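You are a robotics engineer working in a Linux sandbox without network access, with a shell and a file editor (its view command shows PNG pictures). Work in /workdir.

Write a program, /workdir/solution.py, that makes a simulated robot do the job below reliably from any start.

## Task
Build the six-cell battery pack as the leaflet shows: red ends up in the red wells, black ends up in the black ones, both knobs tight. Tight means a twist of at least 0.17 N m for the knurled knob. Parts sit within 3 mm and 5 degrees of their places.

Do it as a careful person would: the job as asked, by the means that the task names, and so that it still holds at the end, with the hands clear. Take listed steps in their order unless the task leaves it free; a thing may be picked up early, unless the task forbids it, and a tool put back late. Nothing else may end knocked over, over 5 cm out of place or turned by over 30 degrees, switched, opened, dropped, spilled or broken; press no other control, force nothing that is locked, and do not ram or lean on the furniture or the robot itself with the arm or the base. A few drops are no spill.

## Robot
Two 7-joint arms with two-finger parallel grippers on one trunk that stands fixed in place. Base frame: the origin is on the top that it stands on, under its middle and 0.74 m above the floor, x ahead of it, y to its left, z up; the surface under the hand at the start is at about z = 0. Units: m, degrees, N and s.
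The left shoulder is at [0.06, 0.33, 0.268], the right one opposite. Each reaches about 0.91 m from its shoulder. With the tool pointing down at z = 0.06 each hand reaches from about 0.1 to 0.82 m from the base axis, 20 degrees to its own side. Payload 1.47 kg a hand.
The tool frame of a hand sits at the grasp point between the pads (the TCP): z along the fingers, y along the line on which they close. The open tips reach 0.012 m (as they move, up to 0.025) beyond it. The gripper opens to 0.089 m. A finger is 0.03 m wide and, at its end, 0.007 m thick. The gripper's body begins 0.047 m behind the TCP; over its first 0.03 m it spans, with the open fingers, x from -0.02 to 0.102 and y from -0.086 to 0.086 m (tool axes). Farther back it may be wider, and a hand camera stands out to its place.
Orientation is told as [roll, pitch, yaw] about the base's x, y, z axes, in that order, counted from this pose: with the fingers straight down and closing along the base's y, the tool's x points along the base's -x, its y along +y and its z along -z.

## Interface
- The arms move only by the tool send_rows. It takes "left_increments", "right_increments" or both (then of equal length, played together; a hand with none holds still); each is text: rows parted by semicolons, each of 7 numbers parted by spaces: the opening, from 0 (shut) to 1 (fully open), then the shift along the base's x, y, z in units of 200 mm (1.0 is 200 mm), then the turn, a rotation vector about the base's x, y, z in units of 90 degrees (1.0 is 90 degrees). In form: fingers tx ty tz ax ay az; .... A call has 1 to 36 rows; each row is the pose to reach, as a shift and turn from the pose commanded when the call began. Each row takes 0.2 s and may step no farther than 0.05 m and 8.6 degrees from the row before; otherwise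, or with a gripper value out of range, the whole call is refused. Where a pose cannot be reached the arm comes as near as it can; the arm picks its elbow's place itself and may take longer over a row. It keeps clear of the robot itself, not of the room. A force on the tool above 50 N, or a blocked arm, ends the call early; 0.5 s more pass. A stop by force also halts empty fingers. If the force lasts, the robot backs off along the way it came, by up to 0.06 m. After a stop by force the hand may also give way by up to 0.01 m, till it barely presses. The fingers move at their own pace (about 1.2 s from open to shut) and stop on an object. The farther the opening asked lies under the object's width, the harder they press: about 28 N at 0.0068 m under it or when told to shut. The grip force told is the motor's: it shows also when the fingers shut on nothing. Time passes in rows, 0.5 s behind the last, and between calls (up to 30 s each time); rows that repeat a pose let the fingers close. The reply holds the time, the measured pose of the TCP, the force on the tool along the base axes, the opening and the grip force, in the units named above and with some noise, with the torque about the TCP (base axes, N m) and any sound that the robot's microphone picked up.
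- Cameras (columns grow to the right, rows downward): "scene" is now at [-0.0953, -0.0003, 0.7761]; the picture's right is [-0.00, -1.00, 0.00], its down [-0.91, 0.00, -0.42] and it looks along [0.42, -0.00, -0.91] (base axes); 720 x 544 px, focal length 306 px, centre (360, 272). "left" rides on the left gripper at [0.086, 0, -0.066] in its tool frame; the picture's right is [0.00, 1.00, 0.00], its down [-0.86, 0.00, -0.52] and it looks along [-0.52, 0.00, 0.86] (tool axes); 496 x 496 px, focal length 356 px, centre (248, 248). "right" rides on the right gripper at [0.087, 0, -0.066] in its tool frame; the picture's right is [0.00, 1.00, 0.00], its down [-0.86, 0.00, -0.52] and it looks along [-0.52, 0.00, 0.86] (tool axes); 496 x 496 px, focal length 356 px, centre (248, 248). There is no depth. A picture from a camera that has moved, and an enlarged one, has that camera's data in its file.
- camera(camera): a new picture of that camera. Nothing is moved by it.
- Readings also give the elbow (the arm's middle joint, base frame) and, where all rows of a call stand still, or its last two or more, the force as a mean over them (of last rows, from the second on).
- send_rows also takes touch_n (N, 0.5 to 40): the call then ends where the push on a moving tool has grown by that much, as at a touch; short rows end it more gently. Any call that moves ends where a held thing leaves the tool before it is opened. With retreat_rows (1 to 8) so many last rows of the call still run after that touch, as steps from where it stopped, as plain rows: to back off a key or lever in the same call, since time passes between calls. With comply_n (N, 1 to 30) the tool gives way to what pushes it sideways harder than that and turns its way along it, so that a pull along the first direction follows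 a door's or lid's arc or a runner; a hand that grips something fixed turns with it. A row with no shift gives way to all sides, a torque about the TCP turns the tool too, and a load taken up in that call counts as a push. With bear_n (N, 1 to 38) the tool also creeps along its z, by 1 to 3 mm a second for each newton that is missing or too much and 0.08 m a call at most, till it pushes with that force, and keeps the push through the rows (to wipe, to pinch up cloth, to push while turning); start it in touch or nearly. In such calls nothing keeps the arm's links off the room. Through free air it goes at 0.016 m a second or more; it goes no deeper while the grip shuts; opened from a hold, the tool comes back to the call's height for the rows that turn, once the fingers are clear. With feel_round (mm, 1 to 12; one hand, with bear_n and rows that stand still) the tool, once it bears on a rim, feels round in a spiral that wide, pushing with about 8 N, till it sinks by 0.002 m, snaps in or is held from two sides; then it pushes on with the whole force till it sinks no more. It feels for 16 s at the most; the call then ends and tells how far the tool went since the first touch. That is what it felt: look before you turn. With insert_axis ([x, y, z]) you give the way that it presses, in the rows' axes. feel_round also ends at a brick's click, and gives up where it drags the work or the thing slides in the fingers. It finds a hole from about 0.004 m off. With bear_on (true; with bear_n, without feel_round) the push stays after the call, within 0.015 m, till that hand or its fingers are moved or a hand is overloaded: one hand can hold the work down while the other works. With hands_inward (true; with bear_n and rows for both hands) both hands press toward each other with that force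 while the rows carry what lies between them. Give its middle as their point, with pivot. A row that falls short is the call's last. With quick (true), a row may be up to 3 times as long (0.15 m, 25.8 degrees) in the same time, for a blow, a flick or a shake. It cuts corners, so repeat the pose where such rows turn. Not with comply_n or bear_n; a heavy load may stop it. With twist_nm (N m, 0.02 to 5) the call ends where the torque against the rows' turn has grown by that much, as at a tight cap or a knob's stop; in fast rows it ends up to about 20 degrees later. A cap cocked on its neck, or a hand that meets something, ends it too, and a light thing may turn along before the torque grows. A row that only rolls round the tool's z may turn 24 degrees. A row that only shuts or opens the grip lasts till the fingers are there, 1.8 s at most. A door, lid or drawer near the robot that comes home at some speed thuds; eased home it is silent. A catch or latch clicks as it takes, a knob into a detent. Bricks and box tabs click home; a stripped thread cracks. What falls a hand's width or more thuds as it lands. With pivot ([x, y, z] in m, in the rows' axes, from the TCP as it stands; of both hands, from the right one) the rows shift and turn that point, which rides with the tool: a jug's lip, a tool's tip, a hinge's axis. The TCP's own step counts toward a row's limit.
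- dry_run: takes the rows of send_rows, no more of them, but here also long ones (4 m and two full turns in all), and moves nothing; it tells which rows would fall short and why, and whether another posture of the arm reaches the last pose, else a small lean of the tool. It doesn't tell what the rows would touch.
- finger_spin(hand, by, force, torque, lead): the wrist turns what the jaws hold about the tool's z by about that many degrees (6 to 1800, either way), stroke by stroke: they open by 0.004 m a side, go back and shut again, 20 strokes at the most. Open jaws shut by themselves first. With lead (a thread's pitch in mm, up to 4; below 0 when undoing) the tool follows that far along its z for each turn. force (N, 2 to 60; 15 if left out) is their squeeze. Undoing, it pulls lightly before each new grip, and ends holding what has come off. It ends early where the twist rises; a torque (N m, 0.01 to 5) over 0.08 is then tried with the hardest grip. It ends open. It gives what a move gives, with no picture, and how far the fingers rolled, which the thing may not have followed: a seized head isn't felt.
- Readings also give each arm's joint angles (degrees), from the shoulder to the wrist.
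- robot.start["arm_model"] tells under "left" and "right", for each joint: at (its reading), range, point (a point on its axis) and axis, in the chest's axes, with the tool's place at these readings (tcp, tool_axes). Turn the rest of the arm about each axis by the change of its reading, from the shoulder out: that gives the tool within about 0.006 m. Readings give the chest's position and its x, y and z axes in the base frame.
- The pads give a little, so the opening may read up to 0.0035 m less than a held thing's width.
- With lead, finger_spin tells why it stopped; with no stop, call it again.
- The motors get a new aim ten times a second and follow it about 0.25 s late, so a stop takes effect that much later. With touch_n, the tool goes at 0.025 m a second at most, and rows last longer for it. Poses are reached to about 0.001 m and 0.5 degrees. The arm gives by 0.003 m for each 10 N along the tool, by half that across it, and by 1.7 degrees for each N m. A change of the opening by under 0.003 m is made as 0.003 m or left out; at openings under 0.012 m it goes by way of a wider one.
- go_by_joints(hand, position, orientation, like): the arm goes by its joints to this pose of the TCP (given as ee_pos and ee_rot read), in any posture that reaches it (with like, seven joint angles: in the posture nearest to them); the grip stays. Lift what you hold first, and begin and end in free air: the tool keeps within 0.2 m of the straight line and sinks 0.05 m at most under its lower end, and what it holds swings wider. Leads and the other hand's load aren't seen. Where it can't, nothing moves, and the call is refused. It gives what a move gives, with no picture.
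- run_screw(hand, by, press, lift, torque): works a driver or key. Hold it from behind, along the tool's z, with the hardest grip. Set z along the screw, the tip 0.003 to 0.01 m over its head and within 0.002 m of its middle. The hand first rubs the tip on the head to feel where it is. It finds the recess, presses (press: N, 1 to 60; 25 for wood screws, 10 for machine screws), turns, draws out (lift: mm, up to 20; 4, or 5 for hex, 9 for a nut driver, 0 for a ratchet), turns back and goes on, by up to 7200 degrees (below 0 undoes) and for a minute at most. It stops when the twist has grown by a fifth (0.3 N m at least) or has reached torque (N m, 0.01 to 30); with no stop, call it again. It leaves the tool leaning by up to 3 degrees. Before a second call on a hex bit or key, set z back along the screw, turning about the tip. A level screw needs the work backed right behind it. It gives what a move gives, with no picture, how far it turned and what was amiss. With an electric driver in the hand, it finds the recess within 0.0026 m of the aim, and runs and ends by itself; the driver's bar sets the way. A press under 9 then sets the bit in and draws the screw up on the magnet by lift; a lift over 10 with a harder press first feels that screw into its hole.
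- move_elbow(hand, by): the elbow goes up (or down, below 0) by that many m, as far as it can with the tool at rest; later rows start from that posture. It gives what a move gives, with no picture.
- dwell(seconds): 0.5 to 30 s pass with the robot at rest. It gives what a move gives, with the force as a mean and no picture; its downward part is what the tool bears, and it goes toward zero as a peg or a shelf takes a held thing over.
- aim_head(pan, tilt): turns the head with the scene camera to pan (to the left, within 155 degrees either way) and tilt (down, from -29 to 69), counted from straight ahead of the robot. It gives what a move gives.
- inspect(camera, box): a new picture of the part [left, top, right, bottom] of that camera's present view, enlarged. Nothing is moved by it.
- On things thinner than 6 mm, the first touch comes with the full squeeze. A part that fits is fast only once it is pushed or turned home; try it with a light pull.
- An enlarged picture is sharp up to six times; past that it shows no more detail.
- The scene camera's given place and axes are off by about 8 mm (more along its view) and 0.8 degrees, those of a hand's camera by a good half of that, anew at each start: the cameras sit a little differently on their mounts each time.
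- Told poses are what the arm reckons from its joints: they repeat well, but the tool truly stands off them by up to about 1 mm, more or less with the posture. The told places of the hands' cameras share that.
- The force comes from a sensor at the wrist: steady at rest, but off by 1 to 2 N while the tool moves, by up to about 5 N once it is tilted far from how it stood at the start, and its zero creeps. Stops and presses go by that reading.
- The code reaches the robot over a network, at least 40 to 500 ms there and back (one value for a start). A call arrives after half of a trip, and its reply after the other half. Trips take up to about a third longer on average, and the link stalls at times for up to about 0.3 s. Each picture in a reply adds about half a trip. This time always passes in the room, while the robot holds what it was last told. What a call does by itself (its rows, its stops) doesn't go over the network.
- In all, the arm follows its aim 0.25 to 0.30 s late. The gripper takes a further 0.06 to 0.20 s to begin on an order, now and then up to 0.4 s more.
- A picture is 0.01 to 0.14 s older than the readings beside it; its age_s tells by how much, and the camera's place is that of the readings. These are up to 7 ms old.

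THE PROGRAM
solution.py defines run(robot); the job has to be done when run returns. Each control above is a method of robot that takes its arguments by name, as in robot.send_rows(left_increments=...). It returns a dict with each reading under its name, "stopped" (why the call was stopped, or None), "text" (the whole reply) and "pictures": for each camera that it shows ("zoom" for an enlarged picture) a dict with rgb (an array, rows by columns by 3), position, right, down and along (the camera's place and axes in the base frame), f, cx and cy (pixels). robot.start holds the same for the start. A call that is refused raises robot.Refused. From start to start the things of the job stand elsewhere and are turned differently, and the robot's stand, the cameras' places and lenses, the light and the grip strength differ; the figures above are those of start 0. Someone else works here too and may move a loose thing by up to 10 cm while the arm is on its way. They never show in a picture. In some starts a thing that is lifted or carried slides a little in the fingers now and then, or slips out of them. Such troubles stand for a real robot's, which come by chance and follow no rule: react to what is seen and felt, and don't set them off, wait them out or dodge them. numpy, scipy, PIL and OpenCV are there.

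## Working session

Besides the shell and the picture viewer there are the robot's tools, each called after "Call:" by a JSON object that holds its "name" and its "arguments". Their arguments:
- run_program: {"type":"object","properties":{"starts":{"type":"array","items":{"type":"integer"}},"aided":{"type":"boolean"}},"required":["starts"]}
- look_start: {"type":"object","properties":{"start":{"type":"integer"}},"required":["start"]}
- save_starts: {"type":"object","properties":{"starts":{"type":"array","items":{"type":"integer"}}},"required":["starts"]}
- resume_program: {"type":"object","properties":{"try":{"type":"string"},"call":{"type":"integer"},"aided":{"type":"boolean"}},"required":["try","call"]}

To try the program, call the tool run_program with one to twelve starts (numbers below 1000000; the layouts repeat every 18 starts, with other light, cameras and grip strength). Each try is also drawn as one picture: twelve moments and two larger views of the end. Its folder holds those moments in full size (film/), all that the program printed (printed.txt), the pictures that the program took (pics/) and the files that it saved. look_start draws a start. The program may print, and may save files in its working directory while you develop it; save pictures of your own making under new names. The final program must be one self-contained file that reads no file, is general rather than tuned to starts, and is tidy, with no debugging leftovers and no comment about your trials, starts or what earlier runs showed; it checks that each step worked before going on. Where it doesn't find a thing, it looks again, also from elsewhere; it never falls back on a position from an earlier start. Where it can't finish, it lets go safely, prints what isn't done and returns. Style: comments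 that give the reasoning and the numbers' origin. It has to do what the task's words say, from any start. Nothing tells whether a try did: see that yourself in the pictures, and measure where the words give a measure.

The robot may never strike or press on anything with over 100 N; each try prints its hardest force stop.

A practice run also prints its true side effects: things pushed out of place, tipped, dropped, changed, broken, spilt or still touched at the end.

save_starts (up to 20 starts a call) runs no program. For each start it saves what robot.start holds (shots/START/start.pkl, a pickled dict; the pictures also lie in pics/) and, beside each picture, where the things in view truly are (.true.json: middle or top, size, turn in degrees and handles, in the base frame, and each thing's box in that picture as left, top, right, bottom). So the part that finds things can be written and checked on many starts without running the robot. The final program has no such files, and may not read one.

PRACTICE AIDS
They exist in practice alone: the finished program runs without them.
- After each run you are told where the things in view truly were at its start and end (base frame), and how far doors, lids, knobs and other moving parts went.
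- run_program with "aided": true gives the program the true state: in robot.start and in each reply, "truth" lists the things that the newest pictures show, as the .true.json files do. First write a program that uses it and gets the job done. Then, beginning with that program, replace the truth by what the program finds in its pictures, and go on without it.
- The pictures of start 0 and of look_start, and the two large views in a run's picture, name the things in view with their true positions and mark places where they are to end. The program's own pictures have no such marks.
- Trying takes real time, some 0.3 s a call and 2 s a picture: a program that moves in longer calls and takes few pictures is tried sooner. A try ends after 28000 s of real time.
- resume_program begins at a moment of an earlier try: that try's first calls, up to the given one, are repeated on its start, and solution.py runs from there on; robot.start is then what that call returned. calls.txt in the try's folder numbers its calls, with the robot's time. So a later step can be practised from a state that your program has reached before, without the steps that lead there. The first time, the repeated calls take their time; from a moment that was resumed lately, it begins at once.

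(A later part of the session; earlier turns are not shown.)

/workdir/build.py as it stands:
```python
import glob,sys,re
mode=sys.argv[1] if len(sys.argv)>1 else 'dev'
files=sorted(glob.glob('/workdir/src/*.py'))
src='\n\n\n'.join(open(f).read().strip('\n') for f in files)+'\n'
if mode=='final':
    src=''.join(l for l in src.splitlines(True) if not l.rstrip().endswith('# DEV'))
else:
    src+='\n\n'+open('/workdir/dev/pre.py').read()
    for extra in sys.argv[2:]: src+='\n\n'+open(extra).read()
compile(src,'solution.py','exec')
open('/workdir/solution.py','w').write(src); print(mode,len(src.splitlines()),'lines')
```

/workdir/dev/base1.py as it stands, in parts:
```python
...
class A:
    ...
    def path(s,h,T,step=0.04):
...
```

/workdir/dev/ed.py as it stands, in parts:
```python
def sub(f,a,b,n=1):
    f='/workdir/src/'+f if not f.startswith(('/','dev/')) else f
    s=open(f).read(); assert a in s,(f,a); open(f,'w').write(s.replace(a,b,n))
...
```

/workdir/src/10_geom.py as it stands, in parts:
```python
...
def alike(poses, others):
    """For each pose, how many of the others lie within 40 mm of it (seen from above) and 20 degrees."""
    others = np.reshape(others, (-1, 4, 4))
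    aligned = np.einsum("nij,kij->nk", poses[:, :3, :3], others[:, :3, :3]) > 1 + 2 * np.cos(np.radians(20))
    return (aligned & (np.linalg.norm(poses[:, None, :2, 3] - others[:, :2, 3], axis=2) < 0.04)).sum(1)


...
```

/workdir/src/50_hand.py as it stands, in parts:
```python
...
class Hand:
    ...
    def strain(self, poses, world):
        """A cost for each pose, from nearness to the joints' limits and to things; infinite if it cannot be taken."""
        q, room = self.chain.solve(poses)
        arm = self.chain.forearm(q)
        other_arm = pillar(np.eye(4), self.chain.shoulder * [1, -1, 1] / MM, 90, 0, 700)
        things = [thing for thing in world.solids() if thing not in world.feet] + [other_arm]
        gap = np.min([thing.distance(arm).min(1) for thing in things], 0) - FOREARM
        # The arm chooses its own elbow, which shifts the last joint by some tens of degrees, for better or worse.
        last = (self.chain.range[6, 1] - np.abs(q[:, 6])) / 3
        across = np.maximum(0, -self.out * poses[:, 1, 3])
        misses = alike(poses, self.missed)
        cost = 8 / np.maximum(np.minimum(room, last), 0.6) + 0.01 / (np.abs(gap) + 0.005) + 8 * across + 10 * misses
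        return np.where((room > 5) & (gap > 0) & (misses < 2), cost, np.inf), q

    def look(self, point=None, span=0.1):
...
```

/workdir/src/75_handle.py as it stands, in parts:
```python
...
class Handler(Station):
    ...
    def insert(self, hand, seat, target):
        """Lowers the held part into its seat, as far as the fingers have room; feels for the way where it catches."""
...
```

```bash
cd /workdir; cat src/80_job.py; cat src/10_geom.py
```

```text
# ---------------------------------------------------------------- the job

class Job(Handler):
    """Builds the pack step by step, checks each part, and starts afresh from a look after any trouble."""

    def __init__(self, robot):
        super().__init__(robot)
        self.steps = []
        self.tight = False
        self.in_work = None  # the part last chosen
        self.vexing = []     # places where a part gave trouble; others are tried first

    def leaflet(self):
        """The leaflet's steps in its order, each a list of seats. Heights in mm over the carrier's top face."""
        cells = [[Seat(f"the cell in well {k + 1}", CELL, WELLS[k], 13, 22, flip=not red)
                  for k in range(6) if self.red_wells[k] == red] for red in (True, False)]
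        return cells + [[Seat("the grid", GRID, (0, 0), 44.5, 38)],
                        [Seat(f"bridge {k + 1}", BRIDGE, ((k - 1) * PITCH, 0), 54.5, 3) for k in range(3)],
                        [Seat("the cover", COVER, (0, 0), 65.5, 15)],
                        [Seat(f"knob {k + 1}", KNOB, POSTS[k], 77, 5) for k in range(2)]]

    def choose(self, seat):
        """The loose part to see to next: one on or by the pack, else the one that lies most as the seat wants it."""
        world = self.world
        if not any(part.kind is seat.kind for part in world.loose):
            self.search(seat.kind)
        parts = [part for part in world.loose if part.kind is seat.kind]
        if not parts:
            raise NotFound(f"no {seat.kind.name} was found")
        return max(parts, key=lambda part: 9 * world.over_pack(part.middle, 0.03) + seat.up * part.pose[2, 2]
                   - 0.5 * sum(np.linalg.norm(part.middle - place) < 0.02 for place in self.vexing))

    def in_reach(self, plans, part):
        """The first of the planned grips that the robot itself says it can carry out."""
        known = {hand: len(hand.missed) for hand in self.hands}
        for grip in plans:
            hand, stops = grip.hand, np.array([part.pose @ grip.tool, grip.target @ grip.tool])
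            if not alike(stops, hand.missed[known[hand]:]).any():
                self.make_way(hand)
                miss = self.rehearse(hand, grip.opening, zip(stops, (None, Part(part.kind, inv(grip.tool)))))
                if miss is None:
                    return grip
                hand.missed.append(miss)
        return None

    def accept(self, part, seats):
        """Counts the part as built in if it sits in one of the seats."""
        for seat in seats:
            if seat.holds(part, self.world.carrier):
                self.world.loose.remove(part)
                self.world.built.append(part)
                seat.part = part
                for hand in self.hands:
                    hand.missed.clear()
                DEV.log("DONE", seat.name, DEV.P(inv(self.world.carrier) @ part.pose))  # DEV
                return True
        return False

    def advance(self, seats):
        """Moves one part: into the first of these empty seats, or to where it can be taken for that."""
        world, seat = self.world, seats[0]
        self.in_work = self.choose(seat)
        part = self.examine(self.in_work)
        if self.accept(part, seats):
            return
        if world.on_stud(part):
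            self.tighten(part)
            return
        grip = self.in_reach(straight_in(part, seat, self.hands, world), part)
        if grip is None:
            self.stage(part, seat)
            return
        DEV.log("DIRECT", DEV.G(grip, part))  # DEV
        hand = grip.hand
        self.pick(part, grip)
        if seat.kind is KNOB:
            part = self.screw_on(hand, seat, grip.target)
        else:
            self.insert(hand, seat, grip.target)
            part = self.let_go(hand, LET_GO)
        part.pose = grip.target
        seen = self.confirm(hand, part, *ON_PACK)
        if seen:
            part.pose = seen.pose
            self.accept(part, seats)

    def stage(self, part, seat):
        """Sets a part that cannot go straight in down on the board, better turned or with more room round it."""
        # As a last resort the hand feels its way down close to an arm's foot, or where a leaflet may stand.
        plans = (by_way_of_board(part, seat, self.hands, self.world, daring) for daring in (False, True))
        grip = self.in_reach(itertools.chain.from_iterable(plans), part)
        if grip is None:
            # What an arm reaches depends on the posture it comes from, so next time every grip gets a new chance.
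            for hand in self.hands:
                hand.missed.clear()
            self.nudge(part)
            return
        DEV.log("STAGE", DEV.G(grip, part))  # DEV
        self.pick(part, grip)
        self.set_down(grip.hand, grip.target)

    def review(self, seats):
        """Looks at the pack from two sides; a part that is not in its seat counts as a loose one again."""
        world = self.world
        views = self.look_round(Part(GRID, shifted(world.carrier, (world.top - DECK) * Z)), 0.17)
        for seat in [seat for seat in seats if seat.part]:
            part = seat.part
            for view in views:
                view.blockers = world.blockers(part, part.middle)
            part.pose, score = fit(part.kind.shape, part.pose, views, (3, 2, 1.5, 1), (3 * MM,) * 3 + (3,) * 3)
            DEV.log("review", seat.name, DEV.P(inv(world.carrier) @ part.pose), "%.2f" % score)  # DEV
            if score < SURE or not seat.holds(part, world.carrier):
                world.built.remove(part)
                world.loose.append(part)
                seat.part = None

    def free_hands(self):
        """Sets down what a hand still holds."""
        for hand in self.hands:
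            if hand.holds():
                try:
                    self.put_aside(hand)
                except OutOfReach:
                    self.park(hand)
                    self.put_aside(hand)
            hand.load = None

    def recover(self):
        """Frees the hands after a trouble, looks for what has fallen, and looks over the table again."""
        if self.in_work:
            self.vexing.append(self.in_work.middle)
        fallen = [(hand.load.kind, hand.pose[:3, 3]) for hand in self.hands if hand.load and not hand.holds()]
        self.free_hands()
        for kind, place in fallen:
            self.world.missing[kind].append(place)
            self.rummage(kind, place)
        self.survey()

    def do_step(self, step):
        # A part may take a push, two turns by way of the board and its insertion; the rest is for troubles.
        upset, tries = False, 6 * len(step) + 16
        self.survey()
        while tries > 0:
            tries -= 1
            seats = [seat for seat in step if seat.part is None]
            try:
                if upset:
                    self.recover()
                    upset = False
                if seats:
                    self.advance(seats)
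                    continue
                self.review(step)
                if all(seat.part for seat in step):
                    return
            except (Trouble, ValueError) as trouble:  # the latter from a fit to a picture that shows too little
                print(f"Trying again: {trouble}.")
                DEV.trouble(trouble)  # DEV
                upset = True
                if isinstance(trouble, NotFound):  # the whole table has been searched
                    tries -= 7
        raise Trouble(f"a {step[0].kind.name} could not be put in")

    def build(self):
        carrier = retry(self.find_kit)
        for hand in self.hands:
            retry(self.true_hand, hand, hand is self.hands[0])
        retry(self.true_head, carrier)
        self.steps = self.leaflet()
        for step in self.steps:
            self.do_step(step)
        # Tightening one knob takes load off the other, so each is tried once more.
        for seat in self.steps[-1]:
            retry(self.tighten, seat.part)
        self.tight = True
        DEV.end(self)  # DEV

    def finish(self):
        """Leaves the hands empty and clear, and tells what is not done."""
        for action in (self.free_hands, *(functools.partial(self.park, hand) for hand in self.hands)):
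            try:
                retry(action)
            except Trouble as trouble:
                print(f"While clearing the hands: {trouble}.")
        missing = [seat.name for step in self.steps for seat in step if seat.part is None]
        if self.tight and not missing:
            print("The pack is built and both knobs are tight.")
        elif self.steps:
            print("Not done:", ", ".join(missing) or "the last check of the knobs")
        else:
            print("Not done: the whole pack")


def retry(action, *arguments):
    """Tries the action up to three times."""
    for _ in range(2):
        try:
            return action(*arguments)
        except Trouble as trouble:
            print(f"Trying again: {trouble}.")
            DEV.trouble(trouble)  # DEV
    return action(*arguments)


def run(robot):
    job = Job(robot)
    try:
        job.build()
    except (Trouble, ValueError) as trouble:
        print(f"Stopped: {trouble}.")
        DEV.log("GAVE UP", trouble)  # DEV
    job.finish()
"""Builds the six-cell battery pack: cells, grid, bridges, cover and knobs, in the leaflet's order.

The head's camera finds the kit and the loose parts. The hands' cameras, trued on their own fingers and on the
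carrier, measure each part before it is taken, in the fingers, and in its seat. A part that lies the wrong way, or
where the fingers have no room, is first set down on the board or pushed clear. Parts go in by touch, and the
wrist's torque tells when a knob is tight. After any trouble the hands are emptied and the table is looked over again.
"""

import contextlib
import copy
import functools
import itertools
import re

import cv2
import numpy as np
from scipy.ndimage import gaussian_filter
from scipy.spatial import ConvexHull
from scipy.spatial.transform import Rotation

MM = 0.001
X, Y, Z = np.eye(3)
DOWN = np.diag([-1.0, 1.0, -1.0])  # tool axes at roll = pitch = yaw = 0


# ---------------------------------------------------------------- geometry
# A pose is a 4 x 4 matrix; lengths are in metres and angles in degrees.

def unit(v):
    v = np.asarray(v, float)
    return v / np.maximum(np.linalg.norm(v, axis=-1, keepdims=True), 1e-12)


def turn(axis, degrees):
    return Rotation.from_rotvec(unit(axis) * np.radians(degrees)).as_matrix()


def rotvec(R):
    return Rotation.from_matrix(R).as_rotvec()


def pose(R=None, p=(0, 0, 0)):
    T = np.eye(4)
    if R is not None:
        T[:3, :3] = R
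    T[:3, 3] = p
    return T


def inv(T):
    return pose(T[:3, :3].T, -T[:3, :3].T @ T[:3, 3])


def apply(T, points):
    return np.asarray(points, float) @ T[:3, :3].T + T[:3, 3]


def shifted(T, by):
    return pose(T[:3, :3], T[:3, 3] + by)


def nudged(T, step):
    """T shifted by step[:3] and turned about its own origin by the rotation vector step[3:]."""
    return pose(Rotation.from_rotvec(step[3:]).as_matrix() @ T[:3, :3], T[:3, 3] + step[:3])


def angle(a, b):
    return float(np.degrees(np.arccos(np.clip(unit(a) @ unit(b), -1, 1))))


def swing(a, b):
    """The shortest turn that takes direction a to direction b."""
    axis = np.cross(a, b)
    if np.linalg.norm(axis) < 1e-9:
        axis = np.cross(a, X if abs(unit(a)[0]) < 0.9 else Y)
    return turn(axis, angle(a, b))


def is_level(R):
    """Whether one of these axes is within about 10 degrees of plumb."""
    return np.abs(R[2]).max() > 0.98


def squared(R):
    """These axes, swung by as little as makes one of them plumb."""
    k = np.abs(R[2]).argmax()
    return swing(R[:, k], np.sign(R[2, k]) * Z) @ R


def heading(v):
    return float(np.degrees(np.arctan2(v[1], v[0])))


def wrap(degrees, period=360.0):
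    return (degrees + period / 2) % period - period / 2


def apart(A, B):
    """Distance and angle between two poses."""
    return (float(np.linalg.norm(A[:3, 3] - B[:3, 3])),
            float(np.degrees(np.linalg.norm(rotvec(A[:3, :3] @ B[:3, :3].T)))))


def alike(poses, others):
    """For each pose, how many of the others lie within 40 mm of it (seen from above) and 20 degrees."""
    others = np.reshape(others, (-1, 4, 4))
    aligned = np.einsum("nij,kij->nk", poses[:, :3, :3], others[:, :3, :3]) > 1 + 2 * np.cos(np.radians(20))
    return (aligned & (np.linalg.norm(poses[:, None, :2, 3] - others[:, :2, 3], axis=2) < 0.04)).sum(1)


def upright(yaw):
    """Tool axes with the fingers straight down and the camera's side toward that heading."""
    return turn(Z, yaw + 180) @ DOWN


def tool_axes(along, closing):
    z = unit(along)
    y = unit(closing - (closing @ z) * z)
    return np.column_stack([np.cross(y, z), y, z])
```

```bash
cd /workdir; python3 - <<'E'
import sys; sys.path.insert(0,'dev')
from ed import sub
sub('/workdir/src/50_hand.py','''        across = np.maximum(0, -self.out * poses[:, 1, 3])
        misses = alike(poses, self.missed)
        cost = 8 / np.maximum(np.minimum(room, last), 0.6) + 0.01 / (np.abs(gap) + 0.005) + 8 * across + 10 * misses
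''','''        across = np.maximum(0, -self.out * poses[:, 1, 3])
        across += 3 * np.maximum(0, across - 0.15)  # farther over, the forearm comes near the other arm
        misses = alike(poses, self.missed)
        cost = 8 / np.maximum(np.minimum(room, last), 0.6) + 0.01 / (np.abs(gap) + 0.005) + 8 * across + 10 * misses
''')
E
python3 build.py dev; grep -n "across += " src/50_hand.py; cat dev/ed.py
```

```text
dev 2423 lines
218:        across += 3 * np.maximum(0, across - 0.15)  # farther over, the forearm comes near the other arm
def sub(f,a,b,n=1):
    f='/workdir/src/'+f if not f.startswith(('/','dev/')) else f
    s=open(f).read(); assert a in s,(f,a); open(f,'w').write(s.replace(a,b,n))
def between(f,a,b,new):
    """replace from the start of a up to (not including) b"""
    f='/workdir/src/'+f if not f.startswith(('/','dev/')) else f
    s=open(f).read(); i=s.index(a); j=len(s) if b is None else s.index(b,i+1); open(f,'w').write(s[:i]+new+s[j:])
```

```bash
cd /workdir; cat src/40_shapes.py src/55_world.py
```

```text
# ---------------------------------------------------------------- the kit and the gripper
# Sizes in mm, from the task's text and from outlines fitted to close pictures of the parts.

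PITCH = 25 * MM                    # between wells
WELLS = [(i * PITCH, j * PITCH) for i in (-1, 0, 1) for j in (-0.5, 0.5)]
POSTS = [(-48 * MM, 0), (48 * MM, 0)]
DECK = 38 * MM                     # the carrier's top face over the table
BOARD = 12 * MM                    # the board's top over the table
STUD = 76 * MM                     # each post's tip over the carrier's top face
# Kit axes: origin in the middle of the carrier's top face, x along it to the robot's right, y away.
RINGS = [(-145, 15), (-205, 15), (-265, 15), (-120, 85), (-180, 85), (-240, 85)]
PINS = [(-165, -54), (-235, -54)]
CAMERA = pose(turn(Y, -31.15) @ np.array([[0, -1, 0], [1, 0, 0], [0, 0, 1.0]]), (86.5 * MM, 0, -66.1 * MM))
OPEN = 88.8 * MM
FOREARM = 58 * MM  # the radius kept free round the forearm and the wrist
LET_GO = 5 * MM    # opening by this much more than a part's width frees it


def body(points, tint=None):
    return Piece(np.asarray(points) * MM, tint)


def mark(points, tint, facing=Z):
    return Piece(np.asarray(points) * MM, tint, facing)


def tip_reach(opening):
    """How far the finger tips reach beyond the TCP: they ride on 55 mm links."""
    return 12.5 * MM + np.sqrt(0.055 ** 2 - (opening / 2 - 8.8 * MM) ** 2) - 42.0 * MM


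def finger_shape(opening):
    def plate(half_width, low, high, sides, corner):
        p = slab(half_width, (high - low) / 2, sides, corner)
        return np.column_stack([p[:, 0], p[:, 2], p[:, 1] + (low + high) / 2])

    tip, gap = tip_reach(opening) / MM, opening / 2 / MM
    shape = []
    for s in (-1, 1):
        shape += [body(plate(14.6, tip - 38.5, tip - 1.3, [s * gap, s * (gap + 2.05)], 2.8), "dark"),
                  body(plate(15.75, tip - 39.5, tip, [s * (gap + 2.05), s * (gap + 6.95)], 3.7), "dark"),
                  body(plate(7.6, tip - 45, tip - 7.1, [s * (gap + 6), s * (gap + 14)], 7), "dark"),
                  body(block((-17, s * (gap + 1), tip - 80), (17, s * (gap + 24), tip - 38)))]
    return shape


CARRIER = [mark(slab(56, 27, [0], 8), "light"), body(slab(55.5, 26.5, [-26, -0.5], 8))]
CARRIER += [body(block((-69, -8, -24), (-56, 8, -12)))]  # the amber tab
CARRIER += [mark(ring(12.3, 0, np.array(well) / MM), "dark") for well in WELLS]
for _x in (-48, 48):
    CARRIER += [body(lathe([(5, 0), (5, 37)], (_x, 0), 12)), body(lathe([(3, 37), (3, 76)], (_x, 0), 12))]
BOARD_SHAPE = [body(block((-310, -90, -38), (310, 150, -26)), "gold"),
               body(block((-310, 142, -26), (310, 150, -4)), "gold")]
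RING_SHAPE = [body(lathe([(14.3, -26), (14.3, -14)], at, 16)) for at in RINGS]


class Kind:
    """A sort of part: its look (main body first), its half sizes, and the ways in which it may come to rest.

    A stance is an axis of the part, a lean about it, and the span and step of the headings worth trying.
    A part that has fallen may also lean on something, by its side or by its end, near one of the angles in `leans`.
    """

    def __init__(self, name, count, shape, half, round_, stances, leans=()):
        self.name, self.count, self.shape, self.round = name, count, shape, round_
        self.half = np.array(half) * MM
        self.size = 2 * np.linalg.norm(self.half[1:] if round_ else self.half)
        self.plate = self.size > 0.1  # the grid and the cover
        self.points = np.vstack([piece.points for piece in shape])
        self.stances, self.leans = (
            [turn(Z, yaw) @ turn(axis, lean) for axis, lean, span, step in ways for yaw in range(0, span, step)]
            for ways in (stances, itertools.product([X] if round_ else [X, Y], leans, [360], [15])))

    def depth(self, R):
        """How far the part reaches below its middle when it is turned like this."""
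        return -(self.points @ R[2]).min()

    def foot(self, T):
        """Where the part bears on what is under it: its lowest point if it leans, else its middle."""
        return T[:3, 3] if is_level(T[:3, :3]) else apply(T, self.points[np.argmin(self.points @ T[2, :3])])

    def settled(self, T):
        """Where the part comes to lie when it is let go: a leaning plate turns about the edge that it stands on."""
        if not self.plate or is_level(T[:3, :3]):
            return T
        fall, foot = swing(T[:3, 2], np.sign(T[2, 2] + 1e-9) * Z), self.foot(T)
        return pose(fall, foot - fall @ foot) @ T


CELL = Kind("cell", 6, [
    body(lathe([(10.5, -23.1), (10.5, 20.9)]), "teal"),
    body(lathe([(10.5, 20.9), (10.5, 33.3), (9.8, 34.05)]), "red"),
    body(lathe([(10.5, -23.1), (10.5, -34.3), (9.8, -35)]), "dark"),
    body(lathe([(4.5, 34), (4.5, 35)], n=12)), mark(ring(8.65, -35.05), "light", -Z)], (10.5, 10.5, 35), True,
    [(X, 0, 1, 1), (X, 180, 1, 1), (X, 90, 360, 12), (X, 45, 360, 30), (X, 135, 360, 30)], range(10, 180, 20))
GRID = Kind("grid", 1, [body(slab(56, 27, [-7, 7], 8), "red")]
            + [mark(ring(11.1, 7, np.array(well) / MM), "dark") for well in WELLS]
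            + [mark(ring(3, 7, (x, 0)), "dark") for x in (-48, 48)], (56, 27, 7), False,
            [(X, 0, 180, 6), (X, 88, 360, 12)], range(15, 90, 20))
BRIDGE = Kind("bridge", 3, [
    body(np.vstack([slab(10.9, 23.3, [-1.2, 5.1], 1.4), slab(10.5, 22.9, [-2.2, 6.1], 1),
                    slab(9.5, 21.9, [-2.6, 6.5])]), "blue"),
    mark(slab(4, 17.9, [6.5]), "red")]
    + [body(lathe([(9.7, -2.6), (9.7, -4.8), (8.2, -6.5)], (0, y)), "red") for y in (-12.5, 12.5)],
    (11, 23.5, 6.5), False,
    [(X, 0, 180, 12), (X, 180, 180, 12), (X, 30, 360, 20), (Y, 45, 360, 15), (Y, 90, 360, 15), (Y, 135, 360, 20)],
    range(15, 180, 30))
COVER = Kind("cover", 1, [body(slab(55.8, 26.9, [-5, 5], 8), "dark"),
                          mark(slab(33, 14.75, [5]) - [0, 6.25, 0], "light"),
                          mark(slab(33.2, 6.4, [5]) + [0, 14.8, 0], "teal")]
             + [mark(ring(3, z, (x, 0)), "dark", Z * np.sign(z)) for x in (-48, 48) for z in (-5, 5)],
             (55.8, 26.9, 5), False, [(X, 0, 360, 6), (X, 180, 180, 6)], [*range(15, 170, 20), -15, -35, -55])
KNOB = Kind("knob", 2, [body(lathe([(10.9, -6.5), (12.4, -5), (12.4, 5.4), (11.4, 6.5)]), "gold")],
            (12.4, 12.4, 6.5), True, [(X, 0, 1, 1), (X, 45, 360, 30), (X, 90, 180, 20)])
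KINDS = (COVER, GRID, CELL, BRIDGE, KNOB)  # the big ones first: they hide the small ones
# ---------------------------------------------------------------- what stands where

class Part:
    def __init__(self, kind, T, score=1.0):
        self.kind, self.pose, self.score = kind, T, score

    @property
    def middle(self):
        return self.pose[:3, 3]

    @property
    def tilt(self):
        return angle(self.pose[:3, 2], Z)

    def solid(self):
        return Solid(self.pose, self.kind.half, self.kind.round)


class Solid:
    """A box, or a cylinder about its z axis, to keep clear of."""

    def __init__(self, T, half, round_=False):
        self.back, self.half, self.round = inv(T), np.asarray(half, float), round_

    def distance(self, points):
        q = np.abs(apply(self.back, points))
        if self.round:
            q = np.stack([np.hypot(q[..., 0], q[..., 1]), q[..., 2]], -1) - self.half[1:]
        else:
            q = q - self.half
        return np.linalg.norm(np.maximum(q, 0), axis=-1) + np.minimum(q.max(-1), 0)


def solid(T, low, high, round_=False):
    """The solid between two corners, given in mm in the axes of T."""
    low, high = np.array(low) * MM, np.array(high) * MM
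    return Solid(T @ pose(None, (low + high) / 2), np.abs(high - low) / 2, round_)


def pillar(T, at, radius, low, high):
    return solid(T, (at[0] - radius, at[1] - radius, low), (at[0] + radius, at[1] + radius, high), True)


def feet(shoulders, margin):
    """The arms' feet and their shoulders' housings, with a margin in mm."""
    return [pillar(np.eye(4), at / MM, radius + margin, low, high)
            for at in shoulders for radius, low, high in ((63, 0, 205), (98, 205, 335))]


def skin(low, high, step):
    """Points on the faces of a box, in mm."""
    axes = [np.linspace(a, b, int(np.ceil(abs(b - a) / step)) + 1) for a, b in zip(low, high)]
    p = np.stack(np.meshgrid(*axes, indexing="ij"), -1).reshape(-1, 3)
    return p[((p == low) | (p == high)).any(1)]


def gripper_boxes(opening):
    """The gripper as boxes (mm, tool axes), each with the spacing of its test points."""
    tip, gap = tip_reach(opening) / MM, opening / 2 / MM
    boxes = [((-20, -54, -100), (20, 54, -47), 16), ((-30, -54, -150), (30, 54, -100), 20),
             ((-40, -40, -230), (40, 40, -150), 30), ((-56, -16, -117), (-28, 16, -81), 14),  # the box on its back
             ((72, -13, -97), (103, 13, -62), 14), ((30, -5, -124), (75, 5, -86), 16)]  # the camera and its bracket
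    for s in (-1, 1):
        boxes += [((-12.5, s * gap, tip - 3), (12.5, s * (gap + 7), tip), 3.6),
                  ((-15.8, s * gap, tip - 17), (15.8, s * (gap + 7), tip - 2.5), 4),
                  ((-15.8, s * gap, tip - 40), (15.8, s * (gap + 7), tip - 21), 8),
                  ((-7.6, s * (gap + 7), tip - 40), (7.6, s * (gap + 14), tip - 7), 8),
                  ((-14, s * (gap + 2), tip - 55), (14, s * (gap + 24), tip - 40), 14),
                  ((-12, s * (gap + 14), tip - 85), (12, s * (gap + 42), tip - 55), 16)]
    return boxes


class Cloud:
    """Test points on a body, and how much room each wants: more where they lie far apart."""

    def __init__(self, points, wants=0.0):
        self.points, self.wants = points, np.broadcast_to(wants, len(points))
        clump = np.unique(np.floor(points / 0.04), axis=0, return_inverse=True)[1].ravel()
        self.clumps = [(points[clump == k], self.wants[clump == k]) for k in range(clump.max() + 1)]
        self.middles = np.array([p.mean(0) for p, _ in self.clumps])
        self.radii = np.array([(np.linalg.norm(p - p.mean(0), axis=1) + w).max() for p, w in self.clumps])

    def room(self, poses, solids, enough=12 * MM):
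        """For each pose, the least room between the body and the solids, up to `enough`."""
        poses = np.asarray(poses).reshape(-1, 4, 4)
        room = np.full(len(poses), enough)
        turns, places = np.swapaxes(poses[:, :3, :3], 1, 2), poses[:, None, :3, 3]
        # Clumps of points are tested as balls first; only those near a solid are tested point by point.
        balls = self.middles @ turns + places
        for thing in solids:
            near = thing.distance(balls) - self.radii < room[:, None]
            for k in np.flatnonzero(near.any(0)):
                who, (points, wants) = np.flatnonzero(near[:, k] & (room > 0)), self.clumps[k]
                if len(who):
                    gaps = thing.distance(points @ turns[who] + places[who]) - wants
                    room[who] = np.minimum(room[who], gaps.min(1))
        return room


@functools.lru_cache(maxsize=64)
def gripper(*openings):
    """The space that the gripper takes at any of these openings."""
    boxes = {box for opening in openings for box in gripper_boxes(opening)}
    sets = [(skin(low, high, step), 0.3 * step if step > 8 else 0) for low, high, step in sorted(boxes)]
    return Cloud(np.vstack([p for p, _ in sets]) * MM, np.concatenate([np.full(len(p), r) for p, r in sets]) * MM)


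@functools.lru_cache(maxsize=None)
def bulk(kind):
    """The space that a part takes."""
    points = skin(-kind.half / MM, kind.half / MM, 6) * MM
    if kind.round:
        across = np.linalg.norm(points[:, :2], axis=1, keepdims=True)
        points[:, :2] *= np.minimum(1, kind.half[0] / np.maximum(across, 1e-9))
    return Cloud(points)


class World:
    """The kit's board and carrier, the loose parts, and those that are built in."""

    def __init__(self, board, shoulders):
        self.board = board    # the kit's axes, as they lie on the board
        self.carrier = board  # the carrier has a little play between its stops
        self.shoulders = shoulders
        self.feet = feet(shoulders, 17)  # the robot itself keeps its hands up to 17 mm off them
        self.mast = solid(np.eye(4), (-105, -55, 0), (70, 55, 700))  # it carries the head
        self.leaflets = 158 * MM  # at the nearest, they stand 8 mm behind the board
        self.loose, self.built = [], []
        self.missing = {kind: [] for kind in KINDS}  # places where a part fell, or was not found at a close look

    def without(self, part, daring=False):
        """The world as it is without the part; if daring, also without the margins that are mostly not needed."""
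        world = copy.copy(self)
        world.loose, world.built = ([p for p in parts if p is not part] for parts in (self.loose, self.built))
        if daring:  # the leaflets mostly stand 25 mm farther back than they may, and have gaps between them
            world.leaflets, world.feet = self.leaflets + 25 * MM, feet(self.shoulders, 2)
        return world

    def solids(self):
        """What a hand has to keep clear of: the table first, then the board, then the rest."""
        B, C = self.board, self.carrier
        out = [solid(np.eye(4), (-2000, -2000, -500), (2000, 2000, 0)),
               solid(B, (-310, -90, -60), (310, 150, -26)), solid(B, (-310, 142, -60), (310, 150, -4)),
               solid(C, (-56, -27, -60), (56, 27, 0)), solid(C, (-69, -8, -60), (-56, 8, -12)),
               solid(C, (-61, -32, -60), (61, 32, -18)), solid(B, (115, -34, -60), (185, -6, -18)),  # the cover's block
               # Leaflets stand in a row behind the boards, 0.265 m high and leaning back by 28 degrees.
               solid(B @ pose(turn(X, -27), (0, self.leaflets, -DECK)), (-900, 0, -100), (900, 300, 305)),
               self.mast, *self.feet]
        out += [pillar(B, at, 14.3, -60, -14) for at in RINGS] + [pillar(B, at, 4, -60, -20) for at in PINS]
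        for at in np.array(POSTS) / MM:
            out += [pillar(C, at, 4.5, 0, 37), pillar(C, at, 3, 0, 76)]
        return out + [part.solid() for part in self.loose + self.built]

    def blockers(self, but, near):
        """What may hide a part at that place from a camera."""
        out = [(piece, self.board, 0.5 * MM) for piece in RING_SHAPE]
        out += [(piece, self.board, -1.5 * MM) for piece in BOARD_SHAPE]
        if but is not CARRIER:
            out += [(piece, self.carrier, 0) for piece in CARRIER]
        out += [(piece, part.pose, 0) for part in self.loose + self.built if part is not but
                for piece in part.kind.shape]
        return [(piece, at, grow) for piece, at, grow in out if piece.planes is not None
                and np.linalg.norm((apply(at, piece.middle) - near)[:2]) < piece.radius + 0.11]

    def all(self, kind):
        return [part for part in self.loose + self.built if part.kind is kind]

    def floor(self, point):
        """The height of the board or the table under a point."""
        x, y, _ = apply(inv(self.board), point)
        return BOARD if abs(x) < 0.31 and -0.09 < y < 0.15 else 0.0

    def within(self, point, span):
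        """Whether the point lies between the robot and the leaflets, within `span` to either side."""
        x, y, _ = apply(inv(self.board), point)
        return abs(x) < span and y < 0.175 and point[0] > (0.085 if abs(point[1]) < 0.055 else 0.02)

    def is_new(self, part, span):
        """Whether the part lies within that span, and not where another of its kind is known to be."""
        return self.within(part.middle, span) and all(other.solid().distance(part.middle) > 3 * MM
                                                      for other in self.all(part.kind))

    def over_pack(self, point, margin=0.0):
        x, y, _ = apply(inv(self.carrier), point)
        return bool(abs(x) < 0.06 + margin and abs(y) < 0.032 + margin)

    def on_stud(self, part):
        """Whether the part is a knob that sits upright on one of the studs, or just touches its tip."""
        x, y, z = apply(inv(self.carrier), part.middle)
        off = np.linalg.norm(np.subtract(POSTS, (x, y)), axis=1).min()
        return part.kind is KNOB and part.tilt < 8 and off < 3 * MM and STUD - 2 * MM < z < STUD + KNOB.half[2] + MM

    @property
    def top(self):
        """The height of the pack so far."""
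        return max([DECK] + [part.middle[2] + part.kind.half[2] for part in self.built])
```

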